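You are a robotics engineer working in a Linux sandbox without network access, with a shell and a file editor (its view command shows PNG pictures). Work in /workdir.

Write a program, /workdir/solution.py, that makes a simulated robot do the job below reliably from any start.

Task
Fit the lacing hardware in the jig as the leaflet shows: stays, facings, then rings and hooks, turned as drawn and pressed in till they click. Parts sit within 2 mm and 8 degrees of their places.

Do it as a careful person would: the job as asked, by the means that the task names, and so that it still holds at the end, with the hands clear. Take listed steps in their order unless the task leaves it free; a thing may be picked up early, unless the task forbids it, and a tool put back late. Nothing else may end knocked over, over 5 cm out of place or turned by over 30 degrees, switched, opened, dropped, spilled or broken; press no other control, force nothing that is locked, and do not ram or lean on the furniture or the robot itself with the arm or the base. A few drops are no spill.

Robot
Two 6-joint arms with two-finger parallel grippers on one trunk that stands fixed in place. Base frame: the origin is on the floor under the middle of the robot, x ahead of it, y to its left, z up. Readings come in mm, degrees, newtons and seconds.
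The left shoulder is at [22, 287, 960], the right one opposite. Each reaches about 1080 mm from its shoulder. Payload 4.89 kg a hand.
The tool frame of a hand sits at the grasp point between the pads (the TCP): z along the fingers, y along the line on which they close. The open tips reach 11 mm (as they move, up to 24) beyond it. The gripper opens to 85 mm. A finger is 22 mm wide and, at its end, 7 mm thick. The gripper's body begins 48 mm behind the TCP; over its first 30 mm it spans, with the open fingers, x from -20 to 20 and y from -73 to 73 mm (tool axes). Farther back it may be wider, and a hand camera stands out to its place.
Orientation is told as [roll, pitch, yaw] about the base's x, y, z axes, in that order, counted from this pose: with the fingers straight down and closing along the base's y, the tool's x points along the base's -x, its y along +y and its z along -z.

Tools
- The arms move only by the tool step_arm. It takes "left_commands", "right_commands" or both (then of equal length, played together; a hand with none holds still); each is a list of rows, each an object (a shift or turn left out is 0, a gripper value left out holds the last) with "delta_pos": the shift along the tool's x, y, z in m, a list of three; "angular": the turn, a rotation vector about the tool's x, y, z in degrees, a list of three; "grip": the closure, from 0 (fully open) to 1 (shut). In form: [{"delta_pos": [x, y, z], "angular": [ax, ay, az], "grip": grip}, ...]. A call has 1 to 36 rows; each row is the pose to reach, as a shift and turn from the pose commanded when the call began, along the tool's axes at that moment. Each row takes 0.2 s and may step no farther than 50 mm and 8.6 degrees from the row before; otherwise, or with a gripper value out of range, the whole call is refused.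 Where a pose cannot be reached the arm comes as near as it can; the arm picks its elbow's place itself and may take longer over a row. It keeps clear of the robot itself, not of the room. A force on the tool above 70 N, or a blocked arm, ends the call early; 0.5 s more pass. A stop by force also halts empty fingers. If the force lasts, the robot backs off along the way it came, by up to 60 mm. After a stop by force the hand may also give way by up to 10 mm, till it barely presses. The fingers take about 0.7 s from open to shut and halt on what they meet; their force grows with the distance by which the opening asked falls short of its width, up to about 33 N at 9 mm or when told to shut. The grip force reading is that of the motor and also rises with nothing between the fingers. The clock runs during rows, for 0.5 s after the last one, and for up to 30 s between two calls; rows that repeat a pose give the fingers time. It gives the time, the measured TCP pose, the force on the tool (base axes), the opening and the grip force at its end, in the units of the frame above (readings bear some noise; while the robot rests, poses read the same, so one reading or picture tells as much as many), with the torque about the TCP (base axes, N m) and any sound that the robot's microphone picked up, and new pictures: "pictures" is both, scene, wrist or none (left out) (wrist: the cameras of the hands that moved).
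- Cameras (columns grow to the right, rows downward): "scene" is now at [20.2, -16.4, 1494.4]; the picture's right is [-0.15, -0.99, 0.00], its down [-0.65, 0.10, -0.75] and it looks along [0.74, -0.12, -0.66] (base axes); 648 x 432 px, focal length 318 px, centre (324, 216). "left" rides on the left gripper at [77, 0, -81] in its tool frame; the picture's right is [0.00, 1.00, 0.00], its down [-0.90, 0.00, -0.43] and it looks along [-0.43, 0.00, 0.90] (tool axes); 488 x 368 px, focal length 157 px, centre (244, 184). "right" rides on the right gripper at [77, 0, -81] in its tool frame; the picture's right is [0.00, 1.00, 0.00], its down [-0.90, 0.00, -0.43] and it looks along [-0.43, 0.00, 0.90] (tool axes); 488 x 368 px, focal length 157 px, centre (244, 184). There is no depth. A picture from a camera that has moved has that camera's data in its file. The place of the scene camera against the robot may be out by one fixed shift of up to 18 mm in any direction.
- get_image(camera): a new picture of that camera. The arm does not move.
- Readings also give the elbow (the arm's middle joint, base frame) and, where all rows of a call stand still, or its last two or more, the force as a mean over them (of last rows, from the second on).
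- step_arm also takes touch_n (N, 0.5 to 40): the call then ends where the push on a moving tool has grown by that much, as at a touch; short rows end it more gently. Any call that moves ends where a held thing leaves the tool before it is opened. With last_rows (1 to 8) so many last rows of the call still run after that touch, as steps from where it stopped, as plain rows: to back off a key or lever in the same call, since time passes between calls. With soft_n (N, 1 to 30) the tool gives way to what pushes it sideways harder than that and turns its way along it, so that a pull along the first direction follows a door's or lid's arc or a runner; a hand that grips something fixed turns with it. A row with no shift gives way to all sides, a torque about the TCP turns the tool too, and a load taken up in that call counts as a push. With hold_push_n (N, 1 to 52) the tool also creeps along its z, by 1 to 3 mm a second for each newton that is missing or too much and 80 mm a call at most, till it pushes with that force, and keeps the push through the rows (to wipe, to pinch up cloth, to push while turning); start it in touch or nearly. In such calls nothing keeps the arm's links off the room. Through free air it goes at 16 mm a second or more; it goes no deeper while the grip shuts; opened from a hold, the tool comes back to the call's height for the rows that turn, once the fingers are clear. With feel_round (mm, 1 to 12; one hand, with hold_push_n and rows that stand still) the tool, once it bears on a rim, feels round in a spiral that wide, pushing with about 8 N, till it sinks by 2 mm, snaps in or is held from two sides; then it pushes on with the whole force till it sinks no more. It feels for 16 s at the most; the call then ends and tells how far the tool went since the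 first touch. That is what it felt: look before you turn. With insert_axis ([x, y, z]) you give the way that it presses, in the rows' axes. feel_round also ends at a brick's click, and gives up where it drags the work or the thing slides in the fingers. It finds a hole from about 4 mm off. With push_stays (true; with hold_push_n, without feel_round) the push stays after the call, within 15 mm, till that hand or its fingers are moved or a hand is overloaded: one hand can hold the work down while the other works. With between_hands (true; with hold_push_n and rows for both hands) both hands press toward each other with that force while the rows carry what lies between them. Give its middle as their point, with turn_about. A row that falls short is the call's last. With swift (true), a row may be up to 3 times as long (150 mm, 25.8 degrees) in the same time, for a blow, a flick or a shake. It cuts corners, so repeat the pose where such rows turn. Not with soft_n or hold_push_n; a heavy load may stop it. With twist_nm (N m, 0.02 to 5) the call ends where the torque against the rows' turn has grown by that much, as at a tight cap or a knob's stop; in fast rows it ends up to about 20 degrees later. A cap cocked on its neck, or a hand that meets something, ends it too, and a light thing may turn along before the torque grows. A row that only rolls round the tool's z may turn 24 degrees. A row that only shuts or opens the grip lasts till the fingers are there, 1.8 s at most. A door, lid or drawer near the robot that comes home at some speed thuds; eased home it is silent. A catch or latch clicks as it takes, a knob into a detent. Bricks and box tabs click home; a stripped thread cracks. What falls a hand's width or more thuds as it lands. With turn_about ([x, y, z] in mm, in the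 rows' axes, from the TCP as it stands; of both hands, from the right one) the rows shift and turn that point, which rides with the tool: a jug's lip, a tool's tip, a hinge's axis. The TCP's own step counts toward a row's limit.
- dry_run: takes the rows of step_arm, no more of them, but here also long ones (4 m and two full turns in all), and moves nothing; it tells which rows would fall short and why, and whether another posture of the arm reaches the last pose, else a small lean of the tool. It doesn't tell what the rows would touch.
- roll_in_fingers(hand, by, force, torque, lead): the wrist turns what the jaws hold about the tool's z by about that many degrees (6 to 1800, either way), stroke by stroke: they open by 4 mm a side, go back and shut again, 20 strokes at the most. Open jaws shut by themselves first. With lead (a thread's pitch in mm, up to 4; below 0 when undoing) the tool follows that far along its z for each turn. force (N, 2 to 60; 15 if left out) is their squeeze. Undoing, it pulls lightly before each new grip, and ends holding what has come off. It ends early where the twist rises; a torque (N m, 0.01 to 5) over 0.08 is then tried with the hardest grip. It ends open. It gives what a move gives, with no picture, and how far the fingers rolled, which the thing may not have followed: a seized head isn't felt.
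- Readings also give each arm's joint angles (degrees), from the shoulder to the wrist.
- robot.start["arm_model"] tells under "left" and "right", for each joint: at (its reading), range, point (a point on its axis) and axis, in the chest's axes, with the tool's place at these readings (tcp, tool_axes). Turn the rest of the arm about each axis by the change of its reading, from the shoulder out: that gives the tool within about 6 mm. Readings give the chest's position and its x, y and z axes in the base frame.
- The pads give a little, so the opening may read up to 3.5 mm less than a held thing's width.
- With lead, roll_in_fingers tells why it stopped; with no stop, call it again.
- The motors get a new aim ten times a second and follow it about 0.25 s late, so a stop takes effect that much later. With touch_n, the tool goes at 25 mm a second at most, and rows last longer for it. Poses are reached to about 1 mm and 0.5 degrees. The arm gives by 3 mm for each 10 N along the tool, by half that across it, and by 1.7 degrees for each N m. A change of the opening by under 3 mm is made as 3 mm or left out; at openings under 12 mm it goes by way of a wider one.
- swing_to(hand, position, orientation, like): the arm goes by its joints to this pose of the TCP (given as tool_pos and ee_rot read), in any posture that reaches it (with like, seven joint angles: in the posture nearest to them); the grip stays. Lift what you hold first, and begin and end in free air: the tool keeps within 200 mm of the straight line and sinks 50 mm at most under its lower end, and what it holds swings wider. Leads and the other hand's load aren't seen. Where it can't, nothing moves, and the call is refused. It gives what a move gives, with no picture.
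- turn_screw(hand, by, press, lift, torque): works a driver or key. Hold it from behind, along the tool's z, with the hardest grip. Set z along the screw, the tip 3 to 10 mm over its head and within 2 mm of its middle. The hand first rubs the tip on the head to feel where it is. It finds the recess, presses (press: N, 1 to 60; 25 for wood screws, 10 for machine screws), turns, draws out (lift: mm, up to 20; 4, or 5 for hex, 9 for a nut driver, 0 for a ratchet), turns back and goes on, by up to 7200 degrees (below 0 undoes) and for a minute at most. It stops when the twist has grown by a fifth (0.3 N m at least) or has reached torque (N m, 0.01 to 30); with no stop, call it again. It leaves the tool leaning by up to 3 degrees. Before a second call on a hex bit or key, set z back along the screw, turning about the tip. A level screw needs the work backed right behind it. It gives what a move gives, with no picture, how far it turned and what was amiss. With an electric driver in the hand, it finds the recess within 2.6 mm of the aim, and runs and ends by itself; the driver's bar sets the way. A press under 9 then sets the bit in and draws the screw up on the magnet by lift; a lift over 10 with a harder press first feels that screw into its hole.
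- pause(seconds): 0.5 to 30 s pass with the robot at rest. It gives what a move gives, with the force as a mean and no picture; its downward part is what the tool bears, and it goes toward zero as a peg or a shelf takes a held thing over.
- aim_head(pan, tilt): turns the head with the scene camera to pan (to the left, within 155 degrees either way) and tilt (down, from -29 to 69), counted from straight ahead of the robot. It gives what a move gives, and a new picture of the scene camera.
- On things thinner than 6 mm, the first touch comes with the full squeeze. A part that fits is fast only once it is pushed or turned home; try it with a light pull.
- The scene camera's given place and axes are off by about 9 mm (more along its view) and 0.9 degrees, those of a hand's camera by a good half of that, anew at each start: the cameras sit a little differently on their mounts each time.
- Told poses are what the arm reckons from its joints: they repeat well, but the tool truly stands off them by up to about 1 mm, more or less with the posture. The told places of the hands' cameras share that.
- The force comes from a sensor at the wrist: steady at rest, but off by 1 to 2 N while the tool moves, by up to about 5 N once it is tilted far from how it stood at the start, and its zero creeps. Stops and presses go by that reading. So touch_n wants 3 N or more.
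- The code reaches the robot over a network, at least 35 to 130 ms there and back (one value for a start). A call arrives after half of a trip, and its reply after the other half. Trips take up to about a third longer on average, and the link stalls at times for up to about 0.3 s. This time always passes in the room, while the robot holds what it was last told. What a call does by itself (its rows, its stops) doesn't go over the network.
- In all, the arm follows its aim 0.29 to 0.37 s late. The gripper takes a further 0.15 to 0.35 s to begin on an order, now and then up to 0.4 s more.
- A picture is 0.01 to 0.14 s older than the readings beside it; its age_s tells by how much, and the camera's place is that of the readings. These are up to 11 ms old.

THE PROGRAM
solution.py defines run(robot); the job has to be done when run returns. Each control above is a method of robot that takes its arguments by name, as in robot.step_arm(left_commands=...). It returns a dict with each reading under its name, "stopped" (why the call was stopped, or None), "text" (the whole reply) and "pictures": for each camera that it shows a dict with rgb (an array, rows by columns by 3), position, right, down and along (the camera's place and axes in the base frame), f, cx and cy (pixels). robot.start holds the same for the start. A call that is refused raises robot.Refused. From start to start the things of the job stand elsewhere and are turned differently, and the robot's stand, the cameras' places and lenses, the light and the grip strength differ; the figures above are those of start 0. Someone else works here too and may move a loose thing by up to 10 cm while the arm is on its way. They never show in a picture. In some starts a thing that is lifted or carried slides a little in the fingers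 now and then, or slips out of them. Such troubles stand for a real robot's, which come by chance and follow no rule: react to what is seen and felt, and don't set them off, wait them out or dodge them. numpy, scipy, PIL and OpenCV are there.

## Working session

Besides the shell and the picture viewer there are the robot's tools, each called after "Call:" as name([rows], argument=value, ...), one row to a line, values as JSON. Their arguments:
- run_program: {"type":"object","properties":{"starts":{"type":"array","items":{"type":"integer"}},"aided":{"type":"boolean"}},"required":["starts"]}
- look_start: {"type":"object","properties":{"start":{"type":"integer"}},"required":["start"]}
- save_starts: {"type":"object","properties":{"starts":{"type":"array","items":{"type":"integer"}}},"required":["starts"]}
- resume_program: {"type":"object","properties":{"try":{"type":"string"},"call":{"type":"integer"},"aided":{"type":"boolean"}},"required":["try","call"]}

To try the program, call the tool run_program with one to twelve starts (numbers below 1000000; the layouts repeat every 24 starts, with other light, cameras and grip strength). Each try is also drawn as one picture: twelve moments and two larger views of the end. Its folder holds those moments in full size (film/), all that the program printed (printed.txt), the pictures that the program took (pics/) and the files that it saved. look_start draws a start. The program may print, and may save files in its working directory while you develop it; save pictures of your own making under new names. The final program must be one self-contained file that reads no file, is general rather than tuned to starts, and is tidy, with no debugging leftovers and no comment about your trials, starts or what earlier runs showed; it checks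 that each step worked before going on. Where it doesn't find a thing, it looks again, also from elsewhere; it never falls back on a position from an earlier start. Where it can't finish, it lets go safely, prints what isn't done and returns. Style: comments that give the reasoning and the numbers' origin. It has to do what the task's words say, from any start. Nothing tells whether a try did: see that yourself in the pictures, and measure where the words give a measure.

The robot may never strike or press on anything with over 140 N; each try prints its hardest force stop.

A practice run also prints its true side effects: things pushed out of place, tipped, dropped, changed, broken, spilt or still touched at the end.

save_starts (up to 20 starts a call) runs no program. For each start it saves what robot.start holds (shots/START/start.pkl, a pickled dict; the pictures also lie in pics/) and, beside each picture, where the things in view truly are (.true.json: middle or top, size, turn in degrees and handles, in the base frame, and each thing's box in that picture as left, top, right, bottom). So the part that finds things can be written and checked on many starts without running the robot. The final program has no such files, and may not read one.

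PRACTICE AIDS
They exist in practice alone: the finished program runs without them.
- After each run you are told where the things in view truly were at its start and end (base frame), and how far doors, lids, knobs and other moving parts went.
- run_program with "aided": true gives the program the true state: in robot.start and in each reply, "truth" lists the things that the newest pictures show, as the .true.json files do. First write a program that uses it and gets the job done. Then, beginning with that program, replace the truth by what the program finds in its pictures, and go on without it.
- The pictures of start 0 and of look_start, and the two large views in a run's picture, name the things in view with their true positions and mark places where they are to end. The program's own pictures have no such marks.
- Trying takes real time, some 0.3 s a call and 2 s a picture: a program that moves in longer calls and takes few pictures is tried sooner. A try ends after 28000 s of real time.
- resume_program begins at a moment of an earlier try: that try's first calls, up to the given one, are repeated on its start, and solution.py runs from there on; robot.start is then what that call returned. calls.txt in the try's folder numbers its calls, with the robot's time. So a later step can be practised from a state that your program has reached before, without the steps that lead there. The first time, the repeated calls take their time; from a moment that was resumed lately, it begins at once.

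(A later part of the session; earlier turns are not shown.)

```bash
cd /workdir; cat src/e_plan.py src/dev.py exp1.py mk.sh st.py lg.sh tmp/ed.py
```

```text
# ------------------------------------------------------------------ choosing grasps
# Costs are rough odds against success, on the scale of one for each degree by which
# a pin still leans when it is let go.

YAWS = np.arange(0, 360, 15)
SKIM = .2  # the least gap between a fingertip and what is below it


class Table:
    """Columns of equal length; indexing picks rows."""

    def __init__(self, **columns):
        self.__dict__ = columns

    def __getitem__(self, rows):
        return Table(**{name: column[rows] for name, column in vars(self).items()})

    def __len__(self):
        return len(self.cost)

    @staticmethod
    def join(tables):
        return Table(**{name: np.concatenate([vars(table)[name] for table in tables]) for name in vars(tables[0])})

    def best(self, count=None):
        return self[np.argsort(self.cost)[:count]]


def top_edges(low, high):
    corners = np.array([(low[0], low[1]), (high[0], low[1]), high[:2], (low[0], high[1]), low[:2]])
    points = np.vstack([np.linspace(a, b, int(norm(b - a) / 2)) for a, b in zip(corners, corners[1:])])
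    return np.c_[points, np.full(len(points), high[2])]


def finger_gap(tools, width, opening, solids, others):
    """How near the fingers come to walls and to other things, open or shut; below 0 if they hit."""
    boxes = finger_boxes(opening)
    boxes[:, 1, 2] += tip_reach(width) - tip_reach(opening)
    points = carry(tools, finger_sweep(width, opening))
    gap, low_end, high_end = np.full(len(tools), 9.), points.min(1) - 9, points.max(1) + 9

    def miss(near, cloud, margin):
        near = near & (gap > 0)
        cloud = cloud[box_gap(cloud, [(low_end[near].min(0), high_end[near].max(0))]) < 0] if near.any() else []
        if len(cloud):
            gap[near] = np.minimum(gap[near], box_gap(carry(inv(tools[near]), cloud), boxes).min(1) - margin)

    for low, high in solids:  # to skim a top is harmless, so only points below it count
        near = ((low_end < high) & (high_end > low)).all(1) & (low_end[:, 2] + 9 < high[2]) & (gap > 0)
        aside = box_gap(points[near, :, :2], [(low[:2], high[:2])])
        gap[near] = np.minimum(gap[near], np.where(points[near, :, 2] < high[2], aside, 9).min(1))
        miss(near, top_edges(low, high), 0)
    for other in others:
        cloud = other.points[::3]
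        miss(((low_end < cloud.max(0)) & (high_end > cloud.min(0))).all(1), cloud, .7)
    return gap


def hand_fits(hand, tools, opening, others):
    solids = np.concatenate([SOLIDS] + [[other.box] for other in others])
    fits = hand.reaches(tools)
    fits[fits] = hand.spare(tools[fits], hand_balls(opening), 5, solids) > 0
    return fits


def lowest_finger(tools, width):
    """Height of the fingers' lowest corner, for tools that close along a level line."""
    return tools[..., 2, 3] + tip_reach(width) * tools[..., 2, 2] - 11 * abs(tools[..., 2, 0])


def on_jig(part):
    return surface(part.middle) >= JIG_FLOOR


def grips(part, kinds):
    """Lines to close along: kind, axis, width, the two points that the pads touch, and a cost.

    Kinds 0 and 1 are the shape's sure grips. Kind 2 is any level line, to get a part out of a corner.
    """
    for kind, (axis, touched) in enumerate(part.shape.grips):
        if kind in kinds:
            touched = np.array(touched)
            yield kind, part.pose[:3, :3] @ axis, np.ptp(touched @ axis), carry(part.pose, touched), 4 * kind
    if 2 in kinds:
        points = part.points
        for axis in heading(np.r_[np.arange(0, 180, 15), bearing(part.pose[:3, :3].T)]):
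            along = points @ axis
            touched = np.array([points[along < along.min() + .6].mean(0), points[along > along.max() - .6].mean(0)])
            # A grip whose two points do not face each other twists the part as it shuts.
            # So does one that meets a point too near the ground to get hold of.
            low = np.maximum(surface(touched) + 2.2 - touched[:, 2], 0)
            cost = 12 + .7 * angle(touched[1] - touched[0], axis) + 8 * low.sum()
            yield 2, axis, np.ptp(along), touched + low[:, None] * Z, cost


def holds(hand, part, others, kinds):
    """The free grasps of a part."""
    tables, grounds = [], [FACING_TOP] * int(on_jig(part))
    for kind, axis, width, touched, cost in grips(part, kinds):
        if abs(axis[2]) > .65:
            continue
        down = unit(axis * axis[2] - Z)
        frame = rigid(np.stack([np.cross(axis, down), axis, down], 1), touched.mean(0))
        pitch, flip, aside = grid(np.arange(-60, 61, 7.5 if kind < 2 else 15), (0, 180), np.linspace(-8.4, 8.4, 7)).T
        tools = (frame @ turn(pitch[:, None] * Y) @ turn(flip[:, None] * Z)
                 @ shift(aside[:, None] * X - tip_reach(width) * Z))
        # The plates are thin, so besides some set depths come those at which the tips just skim what is below.
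        lowest = carry(tools, finger_sweep(width, width + 8))[..., 2].min(1)
        skims = [(lowest - ground - SKIM) / -tools[:, 2, 2] for ground in set(surface(touched)) | set(grounds)]
        depths = np.array(skims + [np.full(len(tools), depth) for depth in (1.6, 2.6, 4.2, 7.5)])
        tools = (tools @ shift(depths[..., None] * Z))[depths < 11]
        local = carry(inv(tools), touched)
        cover = np.minimum(11 - abs(local[..., 0]), tip_reach(width) - local[..., 2]).min(1)
        same = np.ones(len(tools))
        table = Table(tool=tools, width=width * same, kind=kind * same,
                      cost=cost + hand.job.whim() + 25 / np.maximum(cover, .1) + .1 * angle(tools[:, :3, 2], -Z))
        table = table[(cover > .7) & (lowest_finger(tools, width) > 0)]
        table = table[hand_fits(hand, table.tool, width + 8, others)]
        for play in (8, 4.5) if len(table) else ():
            gap = finger_gap(table.tool, width, width + play, hand.job.solids, others)
            tables.append(table[gap > .5])
            tables[-1].opening = tables[-1].width + play
            tables[-1].cost += 12 / gap[gap > .5] + 40 / play
    if not tables:
        return []
    grasps = Table.join(tables)
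    for failed in hand.job.failures:  # after a miss, try something else
        grasps.cost += 25 * ((norm(grasps.tool[:, :3, 3] - failed[:3, 3], axis=1) < 12)
                             & (abs(grasps.tool[:, :3, 1] @ failed[:3, 1]) > .95))
    return grasps


def stand_costs(hands, seat):
    """For each hole of the tray and each of YAWS: how far a hand must lean to take a part from there to a seat."""
    pitch, flip = grid(np.arange(-30, 31, 7.5), (0, 180)).T
    grasps = turn(pitch[:, None] * Y) @ turn(flip[:, None] * Z) @ shift(Z * 25) @ DOWN
    stands = shift(TRAY_HOLES)[:, None, None] @ turn(YAWS[:, None, None] * Z) @ grasps
    leans = np.min([np.where(hand.reaches(stands, -4) & hand.reaches(seat @ grasps, -4), abs(pitch), 50)
                    for hand in hands], (0, 3))
    return np.max([np.roll(leans, step, 1) for step in (-1, 0, 1)], 0)  # a part turns a little as it drops in


def plan_fitting(hand, part, others, seat):
    """The best lengthwise grasp from above that also suits a seat in the jig, or None."""
    grasps = holds(hand, part, others, [0])
    if not len(grasps):
        return None
    grasps.goal = seat @ inv(part.pose) @ grasps.tool
    grasps.lean = angle(grasps.goal[:, :3, 2], -Z)
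    grasps.cost += grasps.lean + abs(carry(inv(grasps.goal), seat[:3, 3])[:, 0])
    grasps = grasps[(grasps.lean < 35) & (lowest_finger(grasps.goal, grasps.width) > seat[2, 3] - .3)]
    grasps = grasps[hand_fits(hand, grasps.goal, 36, others)]
    if len(grasps):
        grasps = grasps[finger_gap(grasps.goal, grasps.width[0], grasps.width[0] + 4.5, [], others) > .3]
    return grasps.best()[0] if len(grasps) else None


def plan_move(hand, part, others, kinds, place_costs):
    """The best grasp and place on the tray to bring a part nearer to standing in a hole, or None.

    A grasp can only turn a part about the line that it closes along. If that brings the pin within
    50 degrees of plumb it is aimed at a hole; else the part is laid down, to be grasped anew.
    """
    grasps = holds(hand, part, others, kinds)
    if not len(grasps):
        return None
    # First the hand's pitch at the tray, with the hole at the origin.
    pitches = np.arange(-80, 81, 5)
    ways = grasps.best(1200)
    ways = ways[np.repeat(np.arange(len(ways)), len(pitches))]
    ways.pitch = np.resize(pitches, len(ways))
    tools = turn(ways.pitch[:, None] * Y) @ DOWN
    poses = tools @ inv(ways.tool) @ part.pose
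    ways.lean = angle(poses[:, :3, 2], Z)
    head = part.shape.sparse[part.shape.sparse[:, 2] > 0][::8]
    tip = carry(poses, (1.2 - PIN) * Z) - 1.2 * Z
    fingers = lowest_finger(tools, ways.width)
    body = (poses[:, 2, :3] @ head.T).min(1) + poses[:, 2, 3]
    ways.sink = np.minimum(fingers, body) - tip[:, 2]  # how deep the pin may go
    ways.aimed = (ways.lean < 50) & (ways.sink > 2.2)
    drop = np.maximum(np.minimum(body, tip[:, 2]) - fingers, 0)
    # A part that is let go with its pin above the level by more than 7 degrees falls on its back.
    laying = 75 + 2 * drop + .3 * np.maximum(ways.lean - 60, 0) + 1.2 * np.maximum(ways.lean - 97, 0)
    ways.cost += .05 * abs(ways.pitch) + np.where(ways.aimed, ways.lean + 40 / np.maximum(ways.sink, 1), laying)
    spot = np.where(ways.aimed[:, None], tip, carry(poses, part.shape.middle))
    spot[:, 2] = np.minimum(np.minimum(fingers, body), np.where(ways.aimed, np.inf, tip[:, 2]))
    ways.goal = shift(-spot) @ tools
    # Then the hole and the side that the hand comes from, for the best way at each pitch.
    ways = Table.join([ways[ways.pitch == pitch].best(1) for pitch in pitches])
    ways.cost += hand.job.whim(len(ways))
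    hole, yaw = grid(np.flatnonzero(np.isfinite(place_costs[:, 0])), YAWS).T
    count = len(ways)
    ways = ways[np.repeat(np.arange(count), len(hole))]
    ways.hole = np.tile(hole, count).astype(int)
    ways.goal = shift(TRAY_HOLES[ways.hole]) @ turn(np.tile(yaw, count)[:, None] * Z) @ ways.goal
    ways.pose = ways.goal @ inv(ways.tool) @ part.pose
    rolls = posture(hand.mirror, hand.board @ np.stack([ways.tool, ways.goal]))[3]
    yaw = np.rint(bearing(ways.pose[:, :3, 0]) / 15).astype(int) % len(YAWS)
    borders = (abs(TRAY_HOLES[:, :2] - TRAY_HOLES[:, :2].mean(0)) > 40).sum(1)[ways.hole]
    # A part that is laid down may roll, and is best grasped again if its top faces the free side, the robot's.
    ways.cost += .02 * abs(rolls[0] - rolls[1]) + np.where(
        ways.aimed, place_costs[ways.hole, yaw] + (1 + ways.lean / 12) * borders,
        .2 * place_costs[ways.hole].min(1) + 6 * borders + 4 * ways.pose[:, 0, 2])
    ways = ways.best()
    for start in range(0, len(ways), 800):
        some = ways[start:start + 800]
        some = some[hand_fits(hand, some.goal, 36, others)]
        for k in range(len(some)):
            way = some[k]
            if (box_gap(carry(way.pose, part.shape.sparse), [other.box for other in others]).min() > 8
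                    and finger_gap(way.goal[None], way.width, way.width + 7, [], others)[0] > 3):
                return way
    return None


def plan_push(hand, part, others):
    """For a part that no grasp gets: the stroke of the shut fingers that shoves it to the most room, or None."""
    points, tips = part.points, finger_sweep(0, 0)
    walls = [box for box in hand.job.solids if box[1, 2] > points[:, 2].min() + 2] + [other.box for other in others]
    compass, spin, lean, side = grid(YAWS, np.arange(0, 360, 90), (0, 20, 40), np.arange(0, 360, 90)).T
    ways = heading(compass)
    tools = turn(lean[:, None] * heading(side)) @ turn((compass + spin)[:, None] * Z) @ DOWN @ shift(-Z * tip_reach(0))
    ends = carry(tools, tips[tips[:, 2] > tip_reach(0) - 6])
    behind = dot(ends, ways[:, None]).max(1) - (ways @ (points - part.middle).T).min(1) + 2
    tools = shift(part.middle - behind[:, None] * ways) @ tools
    passed = np.hstack([carry(shift(far * ways) @ tools, tips) for far in (0, 9, 18)])
    rise = (surface(passed) - passed[..., 2]).max(1) + .7
    tools = shift(rise[:, None] * Z) @ tools
    overlap = points[:, 2].max() - passed[..., 2].min(1) - rise
    moved = points[::6] + np.array([6, 16])[:, None, None, None] * ways[:, None]
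    room = np.minimum(box_gap(moved, walls), moved[..., 0] - BENCH_EDGE - 12).min(-1).clip(None, 10).sum(0)
    ways = Table(tool=tools, goal=shift(18 * ways) @ tools,
                 cost=lean / 3 + 60 / np.maximum(overlap, .1) - 3 * room + hand.job.whim(len(tools)))[overlap > 2]
    ways = ways[hand_fits(hand, ways.tool, 0, others) & hand_fits(hand, ways.goal, 0, others)]
    if len(ways):
        ways = ways[(finger_gap(ways.tool, 0, 0, hand.job.solids, others + [part]) > .3)
                    & (finger_gap(ways.goal, 0, 0, hand.job.solids, hand.job.fitted) > .3)]
    for failed in hand.job.failures:
        ways.cost += 25 * (norm(ways.tool[:, :3, 3] - failed[:3, 3], axis=1) < 8)
    return ways.best()[0] if len(ways) else None


def plan_strip(hand, strip, others):
    """The best grasp across a strip, with the pose to lay it down in: its seat, or else the rack; or None.

    In the jig the fingers must come between the two rims. They hold best toward TOE, where the strip
    hardly tapers, and the camera should look along it. The tips go 3.8 mm deep if they can: with less
    than 3 they tend to press the strip out, and with more the jig's floor stops them too early.
    """
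    tables = []
    for y in np.arange(-76, 81, 12):
        ends = np.array([strip.edges_at(y + step) for step in (-11, 11)])
        along, width = ends[1].mean(0) - ends[0].mean(0), norm(ends[0, 0] - ends[0, 1])
        pitch, flip, depth, way = grid(np.arange(-35, 36, 5), (0, 180), (3.8, 2.9, 2.3, 1.8), range(3)).T
        # The rack has room under the strip, so there the hand may lean a little to reach farther.
        rack, lean = way > 0, 7 * (way == 2)
        tools = turn(Z * (bearing(along) + flip)[:, None]) @ turn(pitch[:, None] * Y) @ DOWN
        tools = shift(-Z * (lowest_finger(tools, width) + depth + width / 2 * np.radians(lean))[:, None]
                      - tip_reach(width) * tools[:, :3, 2] * (1, 1, 0)) @ tools
        tools = shift(ends.mean((0, 1))) @ turn(-lean[:, None] * unit(along)) @ tools
        same, pose = np.ones(len(tools)), np.where(rack[:, None, None], strip.relay, strip.seat)
        table = Table(tool=strip.pose @ tools, goal=pose @ tools, pose=pose, width=width * same,
                      opening=(width + 10) * same,
                      cost=abs(y - 44) / 2 + pitch ** 2 / 25 + flip / 2 + 40 * (3.8 - depth) ** 2 + 120 * rack + lean)
        table = table[norm(pose[:, :3, 3] - strip.pose[:3, 3], axis=1) > 5 * rack - 1]
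        table = table[hand_fits(hand, table.tool, width + 10, []) & hand_fits(hand, table.goal, width + 10, [])]
        if len(table):
            gap = np.minimum(finger_gap(table.tool, width, width + 10, hand.job.solids, others),
                             finger_gap(shift(2.2 * Z) @ table.goal, width, width + 10, hand.job.solids, []))
            table.cost += 20 / np.maximum(gap, .1)
            tables.append(table[gap > .5])
    ways = Table.join(tables) if tables else []
    for failed in hand.job.failures if tables else ():
        ways.cost += 15 * (norm(ways.tool[:, :3, 3] - failed[:3, 3], axis=1) < 10)
    return ways.best()[0] if len(ways) else None


# ---- dev only
import pickle as _pk, time as _tm, os as _os, functools as _ft, traceback as _tb, resource as _rs
np.set_printoptions(precision=1, suppress=True, linewidth=220)
_N = [0]
TAG = ['']; LIMIT = [3000]
START = int(_os.getcwd().split('start')[-1]) if 'start' in _os.getcwd() else 0
_log = open('log.txt', 'w')
_print = print
def print(*a): _print(*a, file=_log, flush=True)
_view = Hand.view
def _saved_view(self):
    v = _view(self); _N[0] += 1
    r = {k: x for k, x in self.job.reply.items() if k not in ('pictures', 'text')}
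    _pk.dump(dict(png=cv2.imencode('.png', v.rgb)[1], f=v.f, cx=v.centre[0] + .5, cy=v.centre[1] + .5, pose=v.pose, tool=v.tool, board=self.board,
                  mount=self.mount, hand=self.name, read=r, tag=TAG[0], opening=self.opening), open(f'v{_N[0]:03d}.pkl', 'wb'))
    v.n = _N[0]
    return v
Hand.view = _saved_view
def six(T): return np.r_[turn_of(T), T[:3, 3]]
def say(job, *a): print(f"[{job.reply['time']:.0f} v{_N[0]} c{job.robot.calls}]", *a)
def show(h, t=''):
    r = h.job.reply
    say(h.job, t, h.measured[:3, 3], 'F', h.read('force'), 'w', h.read('width'), r['stopped'] and r['stopped'].split('): ')[-1][:24] or '',
          {k[-11:]: v for k, v in r.items() if not k.startswith(('left', 'right', 'chest', 'head', 'time', 'text', 'pictures', 'truth', 'stopped'))} or '')
def truth(job, hand=None):
    B = inv((hand or job.busy).board)
    return [dict(o, at=carry(B, np.array(o['centre'], float))) for o in job.reply.get('truth') or []]
def true_at(job, p, r=12):
    return [(o['name'][:3], o['at'], o['yaw'], o['tilt']) for o in truth(job) if norm(o['at'] - p) < r]
def desc(p): return p and f"{p.shape.name[:3]} {p.middle} yaw {bearing(p.pose[:3, 0]):.0f} t{angle(p.pose[:3, 2], Z):.0f}{' HOLE' if p.hole() is not None else ''}"
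def wdesc(w):
    d = {k: (round(float(v), 1)) for k, v in vars(w).items() if np.ndim(v) == 0}
    return f"pick {angle(w.tool[:3, 2], -Z):.0f} " + ' '.join(f'{k} {v:g}' for k, v in d.items())
class Counted:
    def __init__(self, robot): self.r, self.calls, self.start, self.Refused = robot, 0, robot.start, robot.Refused
    def __getattr__(self, n):
        f = getattr(self.r, n)
        def g(**k):
            self.calls += 1; r = f(**k)
            if r.get('time', 0) > LIMIT[0]: raise RuntimeError('time limit')
            odd = [x for x in r if 'leant' in x or 'short' in x]
            if odd: print('ODD', self.calls, odd)
            return r
        return g
def wrap(cls, name, before=None, after=None):
    f = getattr(cls, name)
    def g(self, *a, **k):
        if before: before(self, *a, **k)
        r = f(self, *a, **k)
        if after: after(self, r, *a, **k)
        return r
    setattr(cls, name, g)
_rec = recognise
LAST = [None]
def recognise(views, point, others, reach, count):
    r = _rec(views, point, others, reach, count); LAST[0] = (len(views), round(r[1], 2)); return r
wrap(Job, 'inspect', after=lambda j, r, p: say(j, 'inspect', p, '->', desc(r), LAST[0], true_at(j, r.middle if r else p)))
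wrap(Job, 'survey', after=lambda j, r: say(j, 'SURVEY', len(j.parts), '; '.join(desc(p) for p in j.loose)))
wrap(Job, 'attempt', before=lambda j, h, w, act, *d: say(j, 'DO', act.__name__ if act.__name__ != 'g' else 'fit', h.name, wdesc(w)))
wrap(Job, 'take', after=lambda j, r, h, w, *a: say(j, '  took', h.read('width'), 'at', six(inv(w.tool) @ j.source)[3:]))
wrap(Job, 'find_strip', after=lambda j, r, s: say(j, 'strip', s.name, turn_of(s.pose), s.miss().ravel(), [(o['yaw'], o['tilt']) for o in truth(j) if s.kind in o['name'] and norm(o['at'] - s.points.mean(0)) < 20]))
wrap(Job, 'held_pose', after=lambda j, r, h, s, held, reach: say(j, '  held', six(inv(held) @ r)))
wrap(Job, 'fill', before=lambda j, s: (save_state(j, f'seat{len(j.fitted)}.pkl'), say(j, 'SEAT', len(j.fitted), s.shape.name)))
wrap(Job, 'press', after=lambda j, r, s, f: say(j, 'PRESSED', f, j.clicked))
wrap(Job, 'prepare', after=lambda j, r: (save_state(j, 'cal.pkl'), [print(h.name, six(h.board), six(inv(CAMERA) @ h.mount)) for h in j.hands]))
wrap(Job, 'look_round', after=lambda j, r: say(j, 'ROUND', six(r), len(j.parts), desc(j.loose[-1]) if j.loose else ''))
wrap(Job, 'let_go', before=lambda j, h, *a: show(h, '  let go'))
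wrap(Hand, 'press', after=lambda h, r, *a, **k: show(h, f'  press {a} {k.get("feel_round", "")}'))
wrap(Hand, 'play', before=lambda h, poses, again=True, **k: again or h.job.clicked or print('MISS', h.name, h.pose[:3, 3], poses[-1][:3, 3], turn_of(inv(h.pose) @ poses[-1]), np.array(posture(h.mirror, h.board @ poses[-1])), h.read('joint angles')))
def _carried(j, r, h, way, part, least, over):
    p = Part(part.shape, h.measured @ inv(way.tool) @ part.pose)
    say(j, '  hover', desc(p), true_at(j, p.middle, 20))
wrap(Job, 'carry_part', after=_carried)
SHAPES = {s.name: s for s in (RING, BLACK, SILVER)}
def save_state(job, name):
    d = {k: v for k, v in job.__dict__.items() if k not in ('left', 'right', 'hands', 'busy', 'robot', 'reply', 'seats', 'loose', 'fitted', 'strips', 'laid')}
    st = dict(job=d, busy=job.busy and job.busy.name, hands=[{k: v for k, v in h.__dict__.items() if k != 'job'} for h in job.hands],
              loose=[(p.shape.name, p.pose) for p in job.loose], fitted=len(job.fitted), strips=[s.pose for s in job.strips], laid=len(job.laid), calls=job.robot.calls)
    _pk.dump(st, open(name, 'wb'))
def load_state(robot, name):
    job = Job(Counted(robot)); st = _pk.load(open(name, 'rb'))
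    job.__dict__.update(st['job'])
    for h, d in zip(job.hands, st['hands']): h.__dict__.update(d)
    job.busy = st['busy'] and getattr(job, st['busy'])
    job.loose = [Part(SHAPES[n], p) for n, p in st['loose']]; job.fitted = job.seats[:st['fitted']]
    for s, p in zip(job.strips, st['strips']): s.pose = p
    job.laid = job.strips[:st['laid']]
    return job
def guarded(job, f):
    t0 = _tm.time()
    try: f()
    except Exception: print(_tb.format_exc())
    msg = f"END fitted {len(job.fitted)} laid {len(job.laid)} sim {job.reply['time']:.0f} real {_tm.time() - t0:.0f} cpu {_tm.process_time():.0f} mem {_rs.getrusage(0).ru_maxrss // 1024}"
    print(msg); _print(msg)
wrap(Job, 'fit_part', after=lambda j, r, h, w, p, seat: say(j, '  FIT', j.clicked, seat.middle, true_at(j, seat.middle)))
def run(robot):
    job = Job(Counted(robot))
    def work():
        job.work()
        job.sweep([0], (50, -50), 130)
        job.park(job.busy)
    guarded(job, work)
#!/bin/bash
# usage: mk.sh exp.py  -> solution.py (dev build)
cd /workdir; cat src/[a-y]_*.py src/dev.py "$@" > solution.py; python3 -c "import ast;ast.parse(open('solution.py').read())"
"""One line per handling step of a run: python3 st.py 019_start0 [from_time]"""
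import sys,re
def lines(run):
    for l in open(f'/workdir/runs/{run}/log.txt'):
        l=re.sub(r'array\(|np.float64','',l.rstrip()); l=re.sub(r' +',' ',l).replace('[ ','[').replace(']),',']'); yield l
def r(s): return ','.join(f'{float(x):.0f}' for x in re.findall(r'-?\d+\.?\d*',s))
out=[]; t0=float(sys.argv[2]) if len(sys.argv)>2 else 0; t=0
for l in lines(sys.argv[1]):
    m=re.match(r'\[(\d+) v(\d+) c(\d+)\] *(.*)',l)
    if m: t,v,c,b=int(m[1]),m[2],m[3],m[4]
    if t<t0: continue
    if not m:
        if l.startswith(('trying','END','ODD','MISS','no ','<run','Type','Value','Runt','Index','Attr','Name')): out.append('\n !'+l.replace('trying again: ','')[:90])
        continue
    if b.startswith('inspect'):
        k=re.match(r'inspect \[(.*?)\] -> (\w+) (?:\[(.*?)\] yaw (\S+) t(\d+)( HOLE)?)? ?\((.*?)\) (.*)',b)
        if not k: out.append('\n?'+b[:60]); continue
        if k[2]=='None': out.append(f'\n{t} v{v} none@{r(k[1])}'+(' TRUE '+k[8][:40] if len(k[8])>4 else '')); continue
        T=re.findall(r"'(\w+)', \[(.*?)\] (\S+), (\d+)",k[8]); e=''
        if T:
            import numpy as np
            P=np.array(k[3].split(),float); n,p,y,tl=min(T,key=lambda x:np.linalg.norm(np.array(x[1].split(','),float)-P))
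            d=np.linalg.norm(np.array(p.split(','),float)-P)
            if n.replace('bra','rin')!=k[2] or d>2 or abs(int(tl)-int(k[5]))>8 or (int(tl)<40 and abs((float(y)-float(k[4])+180)%360-180)>5): e=f' WRONG({n} {r(p)} y{y} t{tl})'
        out.append(f'\n{t} v{v} {k[2]}@{r(k[3])} t{k[5]}{"H" if k[6] else ""}{e}')
    elif b.startswith('DO'):
        w=b.split(); d=dict(zip(w[3::2],w[4::2]))
        if w[1]=='shift_part': out.append(f" {w[2][0]} k{d['kind']} {d['pick']}>{d['pitch']} l{float(d['lean']):.0f}{'A' if d['aimed']=='1' else ''} c{float(d['cost']):.0f} w{d['width']}")
        else: out.append(f" {w[1]} {w[2][0]} {d['pick']}"+(f" l{d['lean']}" if 'lean' in d else ''))
    elif b.startswith('took'): out.append('/'+b.split()[1])
    elif b.startswith('FIT'):
        T=re.findall(r"'(\w+)', \[(.*?)\] (\S+), (\d+)",b); out.append(' OK' if 'True' in b else ' NOCLICK')
    elif b.startswith('press') and b.split(')')[1].split()[0].isdigit(): out.append(' feel')
    elif b.startswith('PRESSED'): out.append(' '+b)
    elif b.startswith('ROUND'): out.append(f'\n{t} round '+b[6:].replace('0. 0. 0. 0. 0. 0.','')[:60])
    elif b.startswith('SURVEY'): out.append(f'\n{t} '+b[:9])
    elif b.startswith('strip'): out.append(f'\n{t} '+' '.join(b.split()[1:3])[:11])
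print(''.join(out))
#!/bin/bash
# compact log
sed -e 's/array(//g; s/np.float64(\([^)]*\))/\1/g; s/\]), /] /g; s/  */ /g; s/\[ /[/g' runs/$1/log.txt | grep -v '^ *[~^]*$' | grep -v '^ r = f(self' | grep -v 'in g$' | grep -v '^left_\|^right_' | cut -c1-${2:-210}
def sub(p,a,b):
    p='/workdir/src/'+p; s=open(p).read(); assert s.count(a)==1,(p,s.count(a),a); open(p,'w').write(s.replace(a,b))
def between(p,a,z,b):
    p='/workdir/src/'+p; s=open(p).read(); assert s.count(a)==1,(p,s.count(a),a); i=s.index(a); j=s.index(z,i+1) if z else len(s); open(p,'w').write(s[:i]+b+s[j:])
```

```bash
cd /workdir; for s in 0 1 3; do echo "=== $s"; python3 st.py 019_start$s | tr '\n' '|' ; echo; done
```

```text
=== 0
|129 SURVEY 16|171 near stay carry_strip l 0/27.3|221 near stay|231 far stay carry_strip l 0/27.3|280 far stay|287 near facing carry_strip l 0/27.3|325 near facing|334 far facing carry_strip r 15/27.3|383 far facing|396 v62 rin@-20,-201,18 t0H fit r 0 l0/28.7 OK|432 v64 rin@96,-50,7 t6 r k1 8>0 l2A c36 w17.4/11.9|461 v66 rin@12,-198,18 t0H fit r 0 l0/28.7 OK|502 v68 rin@-97,-39,7 t10 r k1 4>10 l1A c39 w17.4/16.8|556 v71 none@24,-199,19|574 round [] 15 sil [-106.8 -201.3 5.5] yaw 169 t43|581 v79 rin@38,-305,8 t8 r k2 0>-5 l4A c65 w17| !the fingers met something on their way in|610 round [] 15 rin [37.6 -305. 7.9] yaw -24 t8|621 v87 rin@109,-274,7 t12 r k1 5>10 l1A c36 w17.4/15.0|648 v89 rin@11,-202,24 t60 r k0 3>60 l0A c29 w28.7/28.7|688 v91 rin@-32,-205,18 t0H fit r 0 l0/28.7 OK|724 v93 rin@112,-153,5 t61 r k0 16>-75 l1A c48 w28.7/28.0|757 v95 rin@-74,-267,18 t0H fit r 0 l0/28.7 OK|805 v97 rin@-110,-324,6 t61 r k0 5>60 l1A c32 w28.7/28.7|840 v99 rin@13,-203,18 t0H fit r 0 l0/28.7 OK|876 v101 rin@-36,-335,9 t179 r k1 60>55 l66 c104 w17.4/17.5|907 v103 rin@-24,-202,30 t50 r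 k1 0>50 l0A c28 w17.4/17.5|935 v105 rin@23,-204,18 t0H fit r 0 l0/28.7 feel NOCLICK|976 v108 rin@-24,36,40 t53 r k1 8>45 l0A c30 w17.4/17.5|1006 v110 rin@24,-204,18 t0H fit r 0 l0/28.7 OK|1042 v112 rin@42,-305,8 t7|1047 v114 bla@70,-300,15 t103 r k2 45>-20 l92 c131 w20.7/12.2|1083 v117 rin@42,-305,8 t6 r k2 0>5 l4A c66 w20.1/17.1|1115 v119 rin@-25,-231,18 t0H fit r 0 l0/28.7 OK|1228 SURVEY 16|1260 v149 rin@-30,-80,34 t61 r k0 2>60 l1A c30 w28.7/28.7|1306 v151 rin@-25,-243,18 t0H fit r 0 l0/28.7 OK|1339 v153 bla@20,-208,27 t107 r k1 15>75 l17A c60 w14/14.0|1379 v155 bla@-72,-201,20 t0H fit r 0 l0/16.8 OK|1422 v158 bla@-44,-135,15 t103 r k2 0>55 l78 c120 w22.1/23.4|1460 v161 bla@-26,-192,28 t92 r k1 8>75 l9A c54 w14/14.0|1494 v163 bla@-72,-237,20 t0H fit r 0 l0/16.8 OK|1529 v165 sil@18,-273,19 t0H fit r 0 l0/17.1 OK|1563 v167 sil@-108,-202,7 t56 r k0 30>-10 l16A c52 w16.8/17.1|1595 v169 sil@18,-201,19 t0H fit r 0 l0/16.8 OK|1632 v171 sil@95,26,14 t112 r k2 0>65 l94 c126 w18.5/19.6|1665 v173 sil@-29,-196,26 t107 r k0 8>-80 l19A c56 w16.8/17.1|1702 v175 sil@-72,-166,19 t0H fit r 0 l0/17.1 OK|1738 v177 sil@-100,65,14 t109 r k0 8>-80 l21A c67 w16.8/17.1|1771 v179 sil@-71,-166,19 t0H fit r 0 l0/16.8 OK|1819 v181 sil@116,-215,9 t115 r k1 38>-15 l63 c106 w12/11.9|1853 v183 sil@20,-237,26 t52 r k1 53>0 l0A c31 w12/11.9|1889 v185 sil@19,-200,19 t0H fit r 0 l0/16.8 OK|1925 v187 sil@-107,-244,7 t113 r k2 0>60 l61 c102 w19.3/19.6|1965 v189 sil@-28,-242,25 t107 r k0 8>-80 l20A c56 w16.8/17.1|2002 v191 sil@-72,-166,19 t0H fit r 0 l0/16.8 OK| !END fitted 16 laid 4 sim 2052 real 2853 cpu 158 mem 281|
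=== 1
|181 v39 rin@-120,-16,5 t60|186 v41 bla@-122,31,8 t90|186 SURVEY 16|202 near stay carry_strip l 0/27.3|247 near stay|254 far stay carry_strip l 0/27.3|302 far stay|310 near facing carry_strip l 0/27.3|354 near facing|361 far facing carry_strip l 0/27.3|409 far facing|424 v67 rin@-65,-273,18 t0H r k1 0>0 l0A c27 w17.4/17.7|452 v69 rin@-21,-165,18 t0H r k1 0>0 l0A c35 w17.4/17.7|480 v71 rin@-66,-163,18 t0H fit l 0 l0/28.7 OK|544 v73 rin@-66,-201,18 t0H r k1 0>0 l0A c25 w17.4/17.7|572 v75 rin@-66,-165,18 t0H fit l 0 l0/28.7 OK|620 v77 rin@-20,-298,16 t6 r k2 0>5 l4A c65 w17/11.9|650 v79 rin@-76,-160,18 t0H fit l 0 l0/28.7 OK|701 v81 rin@36,-143,18 t9 r k1 6>-5 l2A c33 w17.4| !something slipped out of the right hand|731 round [] 16 rin [36.2 -143.3 17.5] yaw -180 t9|740 v89 rin@40,-138,17 t55 push r 0|761 v91 rin@110,-187,4 t31 WRONG(bra 110,-187,4 y177.0 t41) r k2 30>0 l19A c83 w27.8/28.1|787 v93 rin@-26,-208,20 t19 PRESSED 5 False|807 v95 rin@-26,-208,18 t0H fit r 0 l0/28.7 OK|840 v97 rin@-120,-16,5 t60 r k2 0>0 l60 c138 w16/13.9|872 v99 rin@-25,-202,24 t62 r k0 8>55 l1A c32 w28.7/28.4|909 v101 rin@-77,-170,18 t0H fit l 0 l0/28.7 OK|963 v103 rin@123,-220,5 t64 r k0 38>80 l21A c84 w28.7/26.4|1002 v106 none@-66,-160,20|1040 round [-0. 0. 0.1 -0.6 -0.2 -0. ] 16 rin [57.3 -136.6 17.3] yaw -1|1050 v114 rin@57,-136,17 t55|1062 v117 none@40,-138,17 push r 0|1114 round [] 16 rin [48.6 -197.2 24.1] yaw 159 t60|1124 v125 rin@48,-197,24 t61 r k0 8>60 l0A c28 w28.7/28.7|1160 v127 rin@-30,-207,18 t0H fit r 0 l0/28.7 OK|1207 v132 rin@76,-133,13 t62 push r 0|1233 v134 rin@118,-266,5 t60 r k0 15>-75 l0A c30 w28.7/28.7|1272 v137 rin@-67,-151,21 t45 r k1 0>45 l0A c32 w17.4/11.9|1317 v139 rin@-70,-160,18 t0H fit l 0 l0/28.7 OK|1375 v143 rin@89,-132,12 t48|1385 v145 sil@98,-101,14 t106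 r k0 30>10 l66 c94 w16.8/17.1|1413 v147 rin@89,-132,12 t51 push r 20|1437 v149 rin@90,-133,11 t52 push r 40|1459 v151 rin@90,-132,12 t52 push r 20|1480 v153 rin@90,-132,12 t51 push r 20|1505 v156 none@90,-132,12|1514 v158 rin@121,-126,9 t177 r k0 45>-35 l98 c141 w28.7/13.9|1552 v161 rin@-20,-236,28 t112 r k2 15>-75 l23A c97 w28.2/28.7|1588 v163 rin@-69,-231,18 t0H fit r 0 l0/28.7 OK|1625 v165 bla@-123,30,8 t90 r k1 8>80 l2A c63 w14/13.9|1656 v167 bla@-71,-166,20 t0H fit l 0 l0/16.8 OK|1714 v169 bla@22,-305,15 t102 r k0 23>-10 l70 c98 w16.8/16.8|1748 v171 bla@14,-236,26 t101 r k0 15>-80 l6A c47 w16.8/17.1|1788 v173 bla@-72,-238,20 t0H fit r 0 l0/16.8 OK|1822 v175 sil@-32,-200,26 t111 r k0 9>80 l23A c71 w16.8/16.8|1867 v178 sil@-72,-166,19 t0H fit r 0 l0/16.8 OK|1902 v180 sil@-120,-286,9 t88 r k2 0>-80 l21A c79 w11.7/11.9|1943 v182 sil@-72,-202,19 t0H fit r 0 l0/16.8 OK|1994 v185 sil@110,-13,6 t107 l k2 30>-10 l87 c122 w20.1/21.5|2040 v188 bla@-25,-208,24 t105 WRONG(sil -25,-207,25 y-135.0 t108)|2052 v190 sil@-112,-99,6 t110 r k2 0>55 l70 c110 w17/16.8|2086 v192 bla@17,-242,24 t107 WRONG(sil 18,-241,25 y48.0 t108)|2093 v194 sil@-97,-343,7 t109 r k0 8>-80 l22A c57 w16.8/17.1|2131 v197 none@-69,-236,21|2138 v199 sil@-54,-229,25 t107 r k0 8>80 l20A c69 w16.8/17.1|2199 v202 none@-70,-166,21|2208 v204 sil@-59,-171,25 t111 r k0 8>-80 l24A c67 w16.8/16.8|2239 v206 sil@-71,-237,19 t0H fit r 0 l0/17.1 OK|2273 v208 sil@89,-318,10 t177 r k0 15>-80 l88 c115 w16.8/17.1|2309 v210 sil@-70,-238,25 t111 r k0 8>-80 l24A c58 w16.8/17.1|2340 v212 sil@-72,-238,19 t0H fit r 0 l0/17.1 OK|2473 SURVEY 16|2485 v242 sil@18,-241,25 t112 r k0 8>-80 l24A c61 w16.8/17.1|2523 v244 sil@-70,-238,24 t24 PRESSED 5 False|2542 v246 sil@-72,-237,19 t0H fit r 0 l0/17.1 OK|2577 v248 sil@-24,-208,25 t108 r k0 8>-80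 l20A c53 w16.8/17.1|2615 v250 sil@-72,-238,19 t0H fit r 0 l0/17.1 OK| !END fitted 16 laid 4 sim 2654 real 3327 cpu 234 mem 280|
=== 3
|181 v38 rin@-107,31,8 t20|192 v40 sil@115,-129,9 t91|192 SURVEY 16|205 near stay carry_strip r 0/27.4|245 near stay|253 far stay carry_strip r 0/27.4|292 far stay|299 near facing carry_strip r 0/27.4|340 near facing|348 far facing carry_strip l 25/28.1|396 far facing|411 v66 rin@-65,-237,18 t0H fit r 0 l0/28.9 OK|460 v68 rin@-107,31,7 t20 r k0 12>-10 l1A c43 w28.7/28.5|493 v70 rin@-24,-196,18 t0H fit r 0 l0/28.9 OK|533 v72 rin@110,-71,4 t58 r k2 15>-70 l36A c144 w20.9/9.9|563 v74 rin@-72,-233,28 t106 r k2 15>-80 l12A c71 w28.2/28.9|605 v76 rin@-75,-170,18 t0H fit r 0 l0/28.9 OK|650 v78 rin@-114,-56,5 t51 r k0 18>65 l0A c68 w28.7/28.9|695 v80 rin@-76,-232,18 t0H fit r 0 l0/28.9 OK|740 v82 rin@116,-258,5 t60 r k2 0>0 l60 c139 w19.3/15.2|773 v84 rin@-28,-201,24 t60 r k0 3>60 l0A c29 w28.7/28.9| !something slipped out of the right hand|811 round [] 16 rin [-111.9 -201.4 9.3] yaw -39 t176|818 v92 rin@-114,-186,5 t62|827 v94 rin@-112,-201,9 t178 push r 20|853 v96 rin@-131,-251,6 t91 r k0 8>-80 l4A c47 w28.7/28.9|902 v99 rin@-68,-159,18 t0H fit r 0 l0/28.5 OK|952 v101 rin@83,-324,10 t159 r k1 2>65 l94 c106 w17.4/17.1| !MISS right [41.4 -215.9 193.7] [89.7 -182.8 69. ] [18.9 -78.3 -43.2] [551. 150.7 86.4 -11.|997 v104 none@18,-201,33|1017 round [] 16 rin [-107.6 -172.3 6.5] yaw -20 t59|1036 v112 rin@-110,-201,9 t178|1046 v115 none@-114,-186,5|1055 v117 rin@-108,-173,5 t61 push r 0|1089 round [] 16 rin [-4.3 -191.2 27.7] yaw -109 t179|1104 v125 rin@-4,-191,28 t178 r k1 60>-50 l71 c105 w17.4/17.5|1142 v127 rin@-24,-240,30 t52 r k1 53>0 l1A c30 w17.4/17.5|1180 v129 rin@-22,-205,18 t0H fit r 0 l0/28.9 OK|1216 v132 rin@-108,-184,9 t175|1228 v135 none@-110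,-201,9 push r 0|1263 v137 rin@-113,-166,6 t62 r k0 53>-10 l1A c44 w28.7/28.5|1306 v140 rin@-29,-204,29 t157 r k1 60>-55 l42A c98 w17.4/17.5|1344 v143 rin@-33,-199,18 t0H fit r 0 l0/28.9 feel| !the pin did not find its hole|1407 round [] 15 rin [-108. -184.5 9.4] yaw -7 t175|1420 v151 rin@-108,-180,10 t170 r k2 60>30 l97 c138 w27.4/28.1| !something slipped out of the right hand|1460 round [] 15 rin [-41.9 -191.4 27.7] yaw -151 t179|1479 v159 rin@-42,-192,28 t179 r k1 60>-35 l86 c115 w17.4/17.5|1520 v162 none@-27,-201,33|1528 v164 rin@-49,-187,27 t179 r k1 60>-50 l69 c115 w17.4/17.5|1565 v166 rin@-24,-240,30 t52 r k1 15>-35 l2A c52 w17.4/17.5|1596 v168 rin@-70,-243,18 t0H fit r 0 l0/28.9 OK|1636 v170 rin@-6,-206,28 t178 r k1 45>60 l77 c113 w17.4/17.5|1671 v172 rin@-22,-203,30 t51 r k1 1>50 l1A c29 w17.4/17.1|1713 v175 rin@-66,-243,27 t104 r k0 11>-80 l24A c62 w28.7/28.9|1746 v177 rin@-76,-170,18 t0H fit r 0 l0/28.9 OK|1782 v179 bla@18,-237,20 t0H fit r 0 l0/16.7 OK|1821 v181 bla@64,-273,20 t0H fit r 0 l0/16.7 OK|1857 v183 sil@115,-129,8 t91 r k2 15>5 l85 c112 w18.5/19.4|1886 v185 sil@16,-240,28 t89 r k1 8>80 l2A c45 w12/12.2|1929 v187 sil@-71,-166,19 t0H fit r 0 l0/17.1 OK|1978 v189 sil@-7,-134,15 t111 r k2 30>15 l83 c138 w18/16.7|2014 v192 sil@10,-233,25 t105 r k0 8>80 l18A c54 w16.8/16.7|2054 v194 sil@-66,-168,23 t44 r k0 1>45 l1A c27 w16.8/17.1|2091 v196 sil@17,-237,19 t17 WRONG(sil 18,-238,19 y158.0 t0) r k2 0>-15 l5A c58 w17.9/15.6|2121 v199 none@18,-238,20|2131 v201 sil@5,-231,26 t109 r k0 8>80 l22A c62 w16.8/17.1|2172 v203 sil@-70,-166,22 t25 PRESSED 5 False|2193 v205 sil@-71,-165,19 t0H fit r 0 l0/17.1 OK|2228 v207 sil@117,-177,6 t107 r k0 30>10 l67 c93 w16.8/16.7|2259 v209 sil@13,-236,25 t108 r k0 8>80 l20A c58 w16.8/16.7|2299 v211 sil@-67,-169,24 t39 r k0 0>40 l2A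 c27 w16.8/17.1|2341 v214 none@18,-237,22|2354 v216 sil@25,-248,25 t111 r k0 8>-80 l24A c60 w16.8/17.1|2396 v220 sil@-60,-175,25 t108 r k0 8>80 l20A c58 w16.8/16.7|2448 v225 sil@-72,-166,19 t0H fit r 0 l0/16.7 OK|2496 v227 sil@23,-333,6 t110 r k0 8>80 l22A c57 w16.8/16.7|2536 v229 sil@-70,-166,22 t19 r k0 2>20 l1A c26 w16.8/16.7|2573 v231 sil@18,-236,19 t0H fit r 0 l0/16.7 OK|2609 v233 sil@-57,-327,6 t110 r k0 30>10 l70 c104 w16.8/17.1|2640 v235 sil@-31,-234,25 t109 r k0 8>-80 l21A c59 w16.8/17.1|2682 v237 sil@-71,-165,19 t0H fit r 0 l0/17.1 OK|2718 v239 sil@28,-138,15 t110 r k2 30>15 l103 c138 w18.3/19.8|2761 v242 sil@-28,-244,25 t109 r k0 8>80 l22A c59 w16.8/16.7|2809 v245 sil@-72,-166,19 t0H fit r 0 l0/16.7 OK| !END fitted 16 laid 4 sim 2862 real 3573 cpu 276 mem 283|
```

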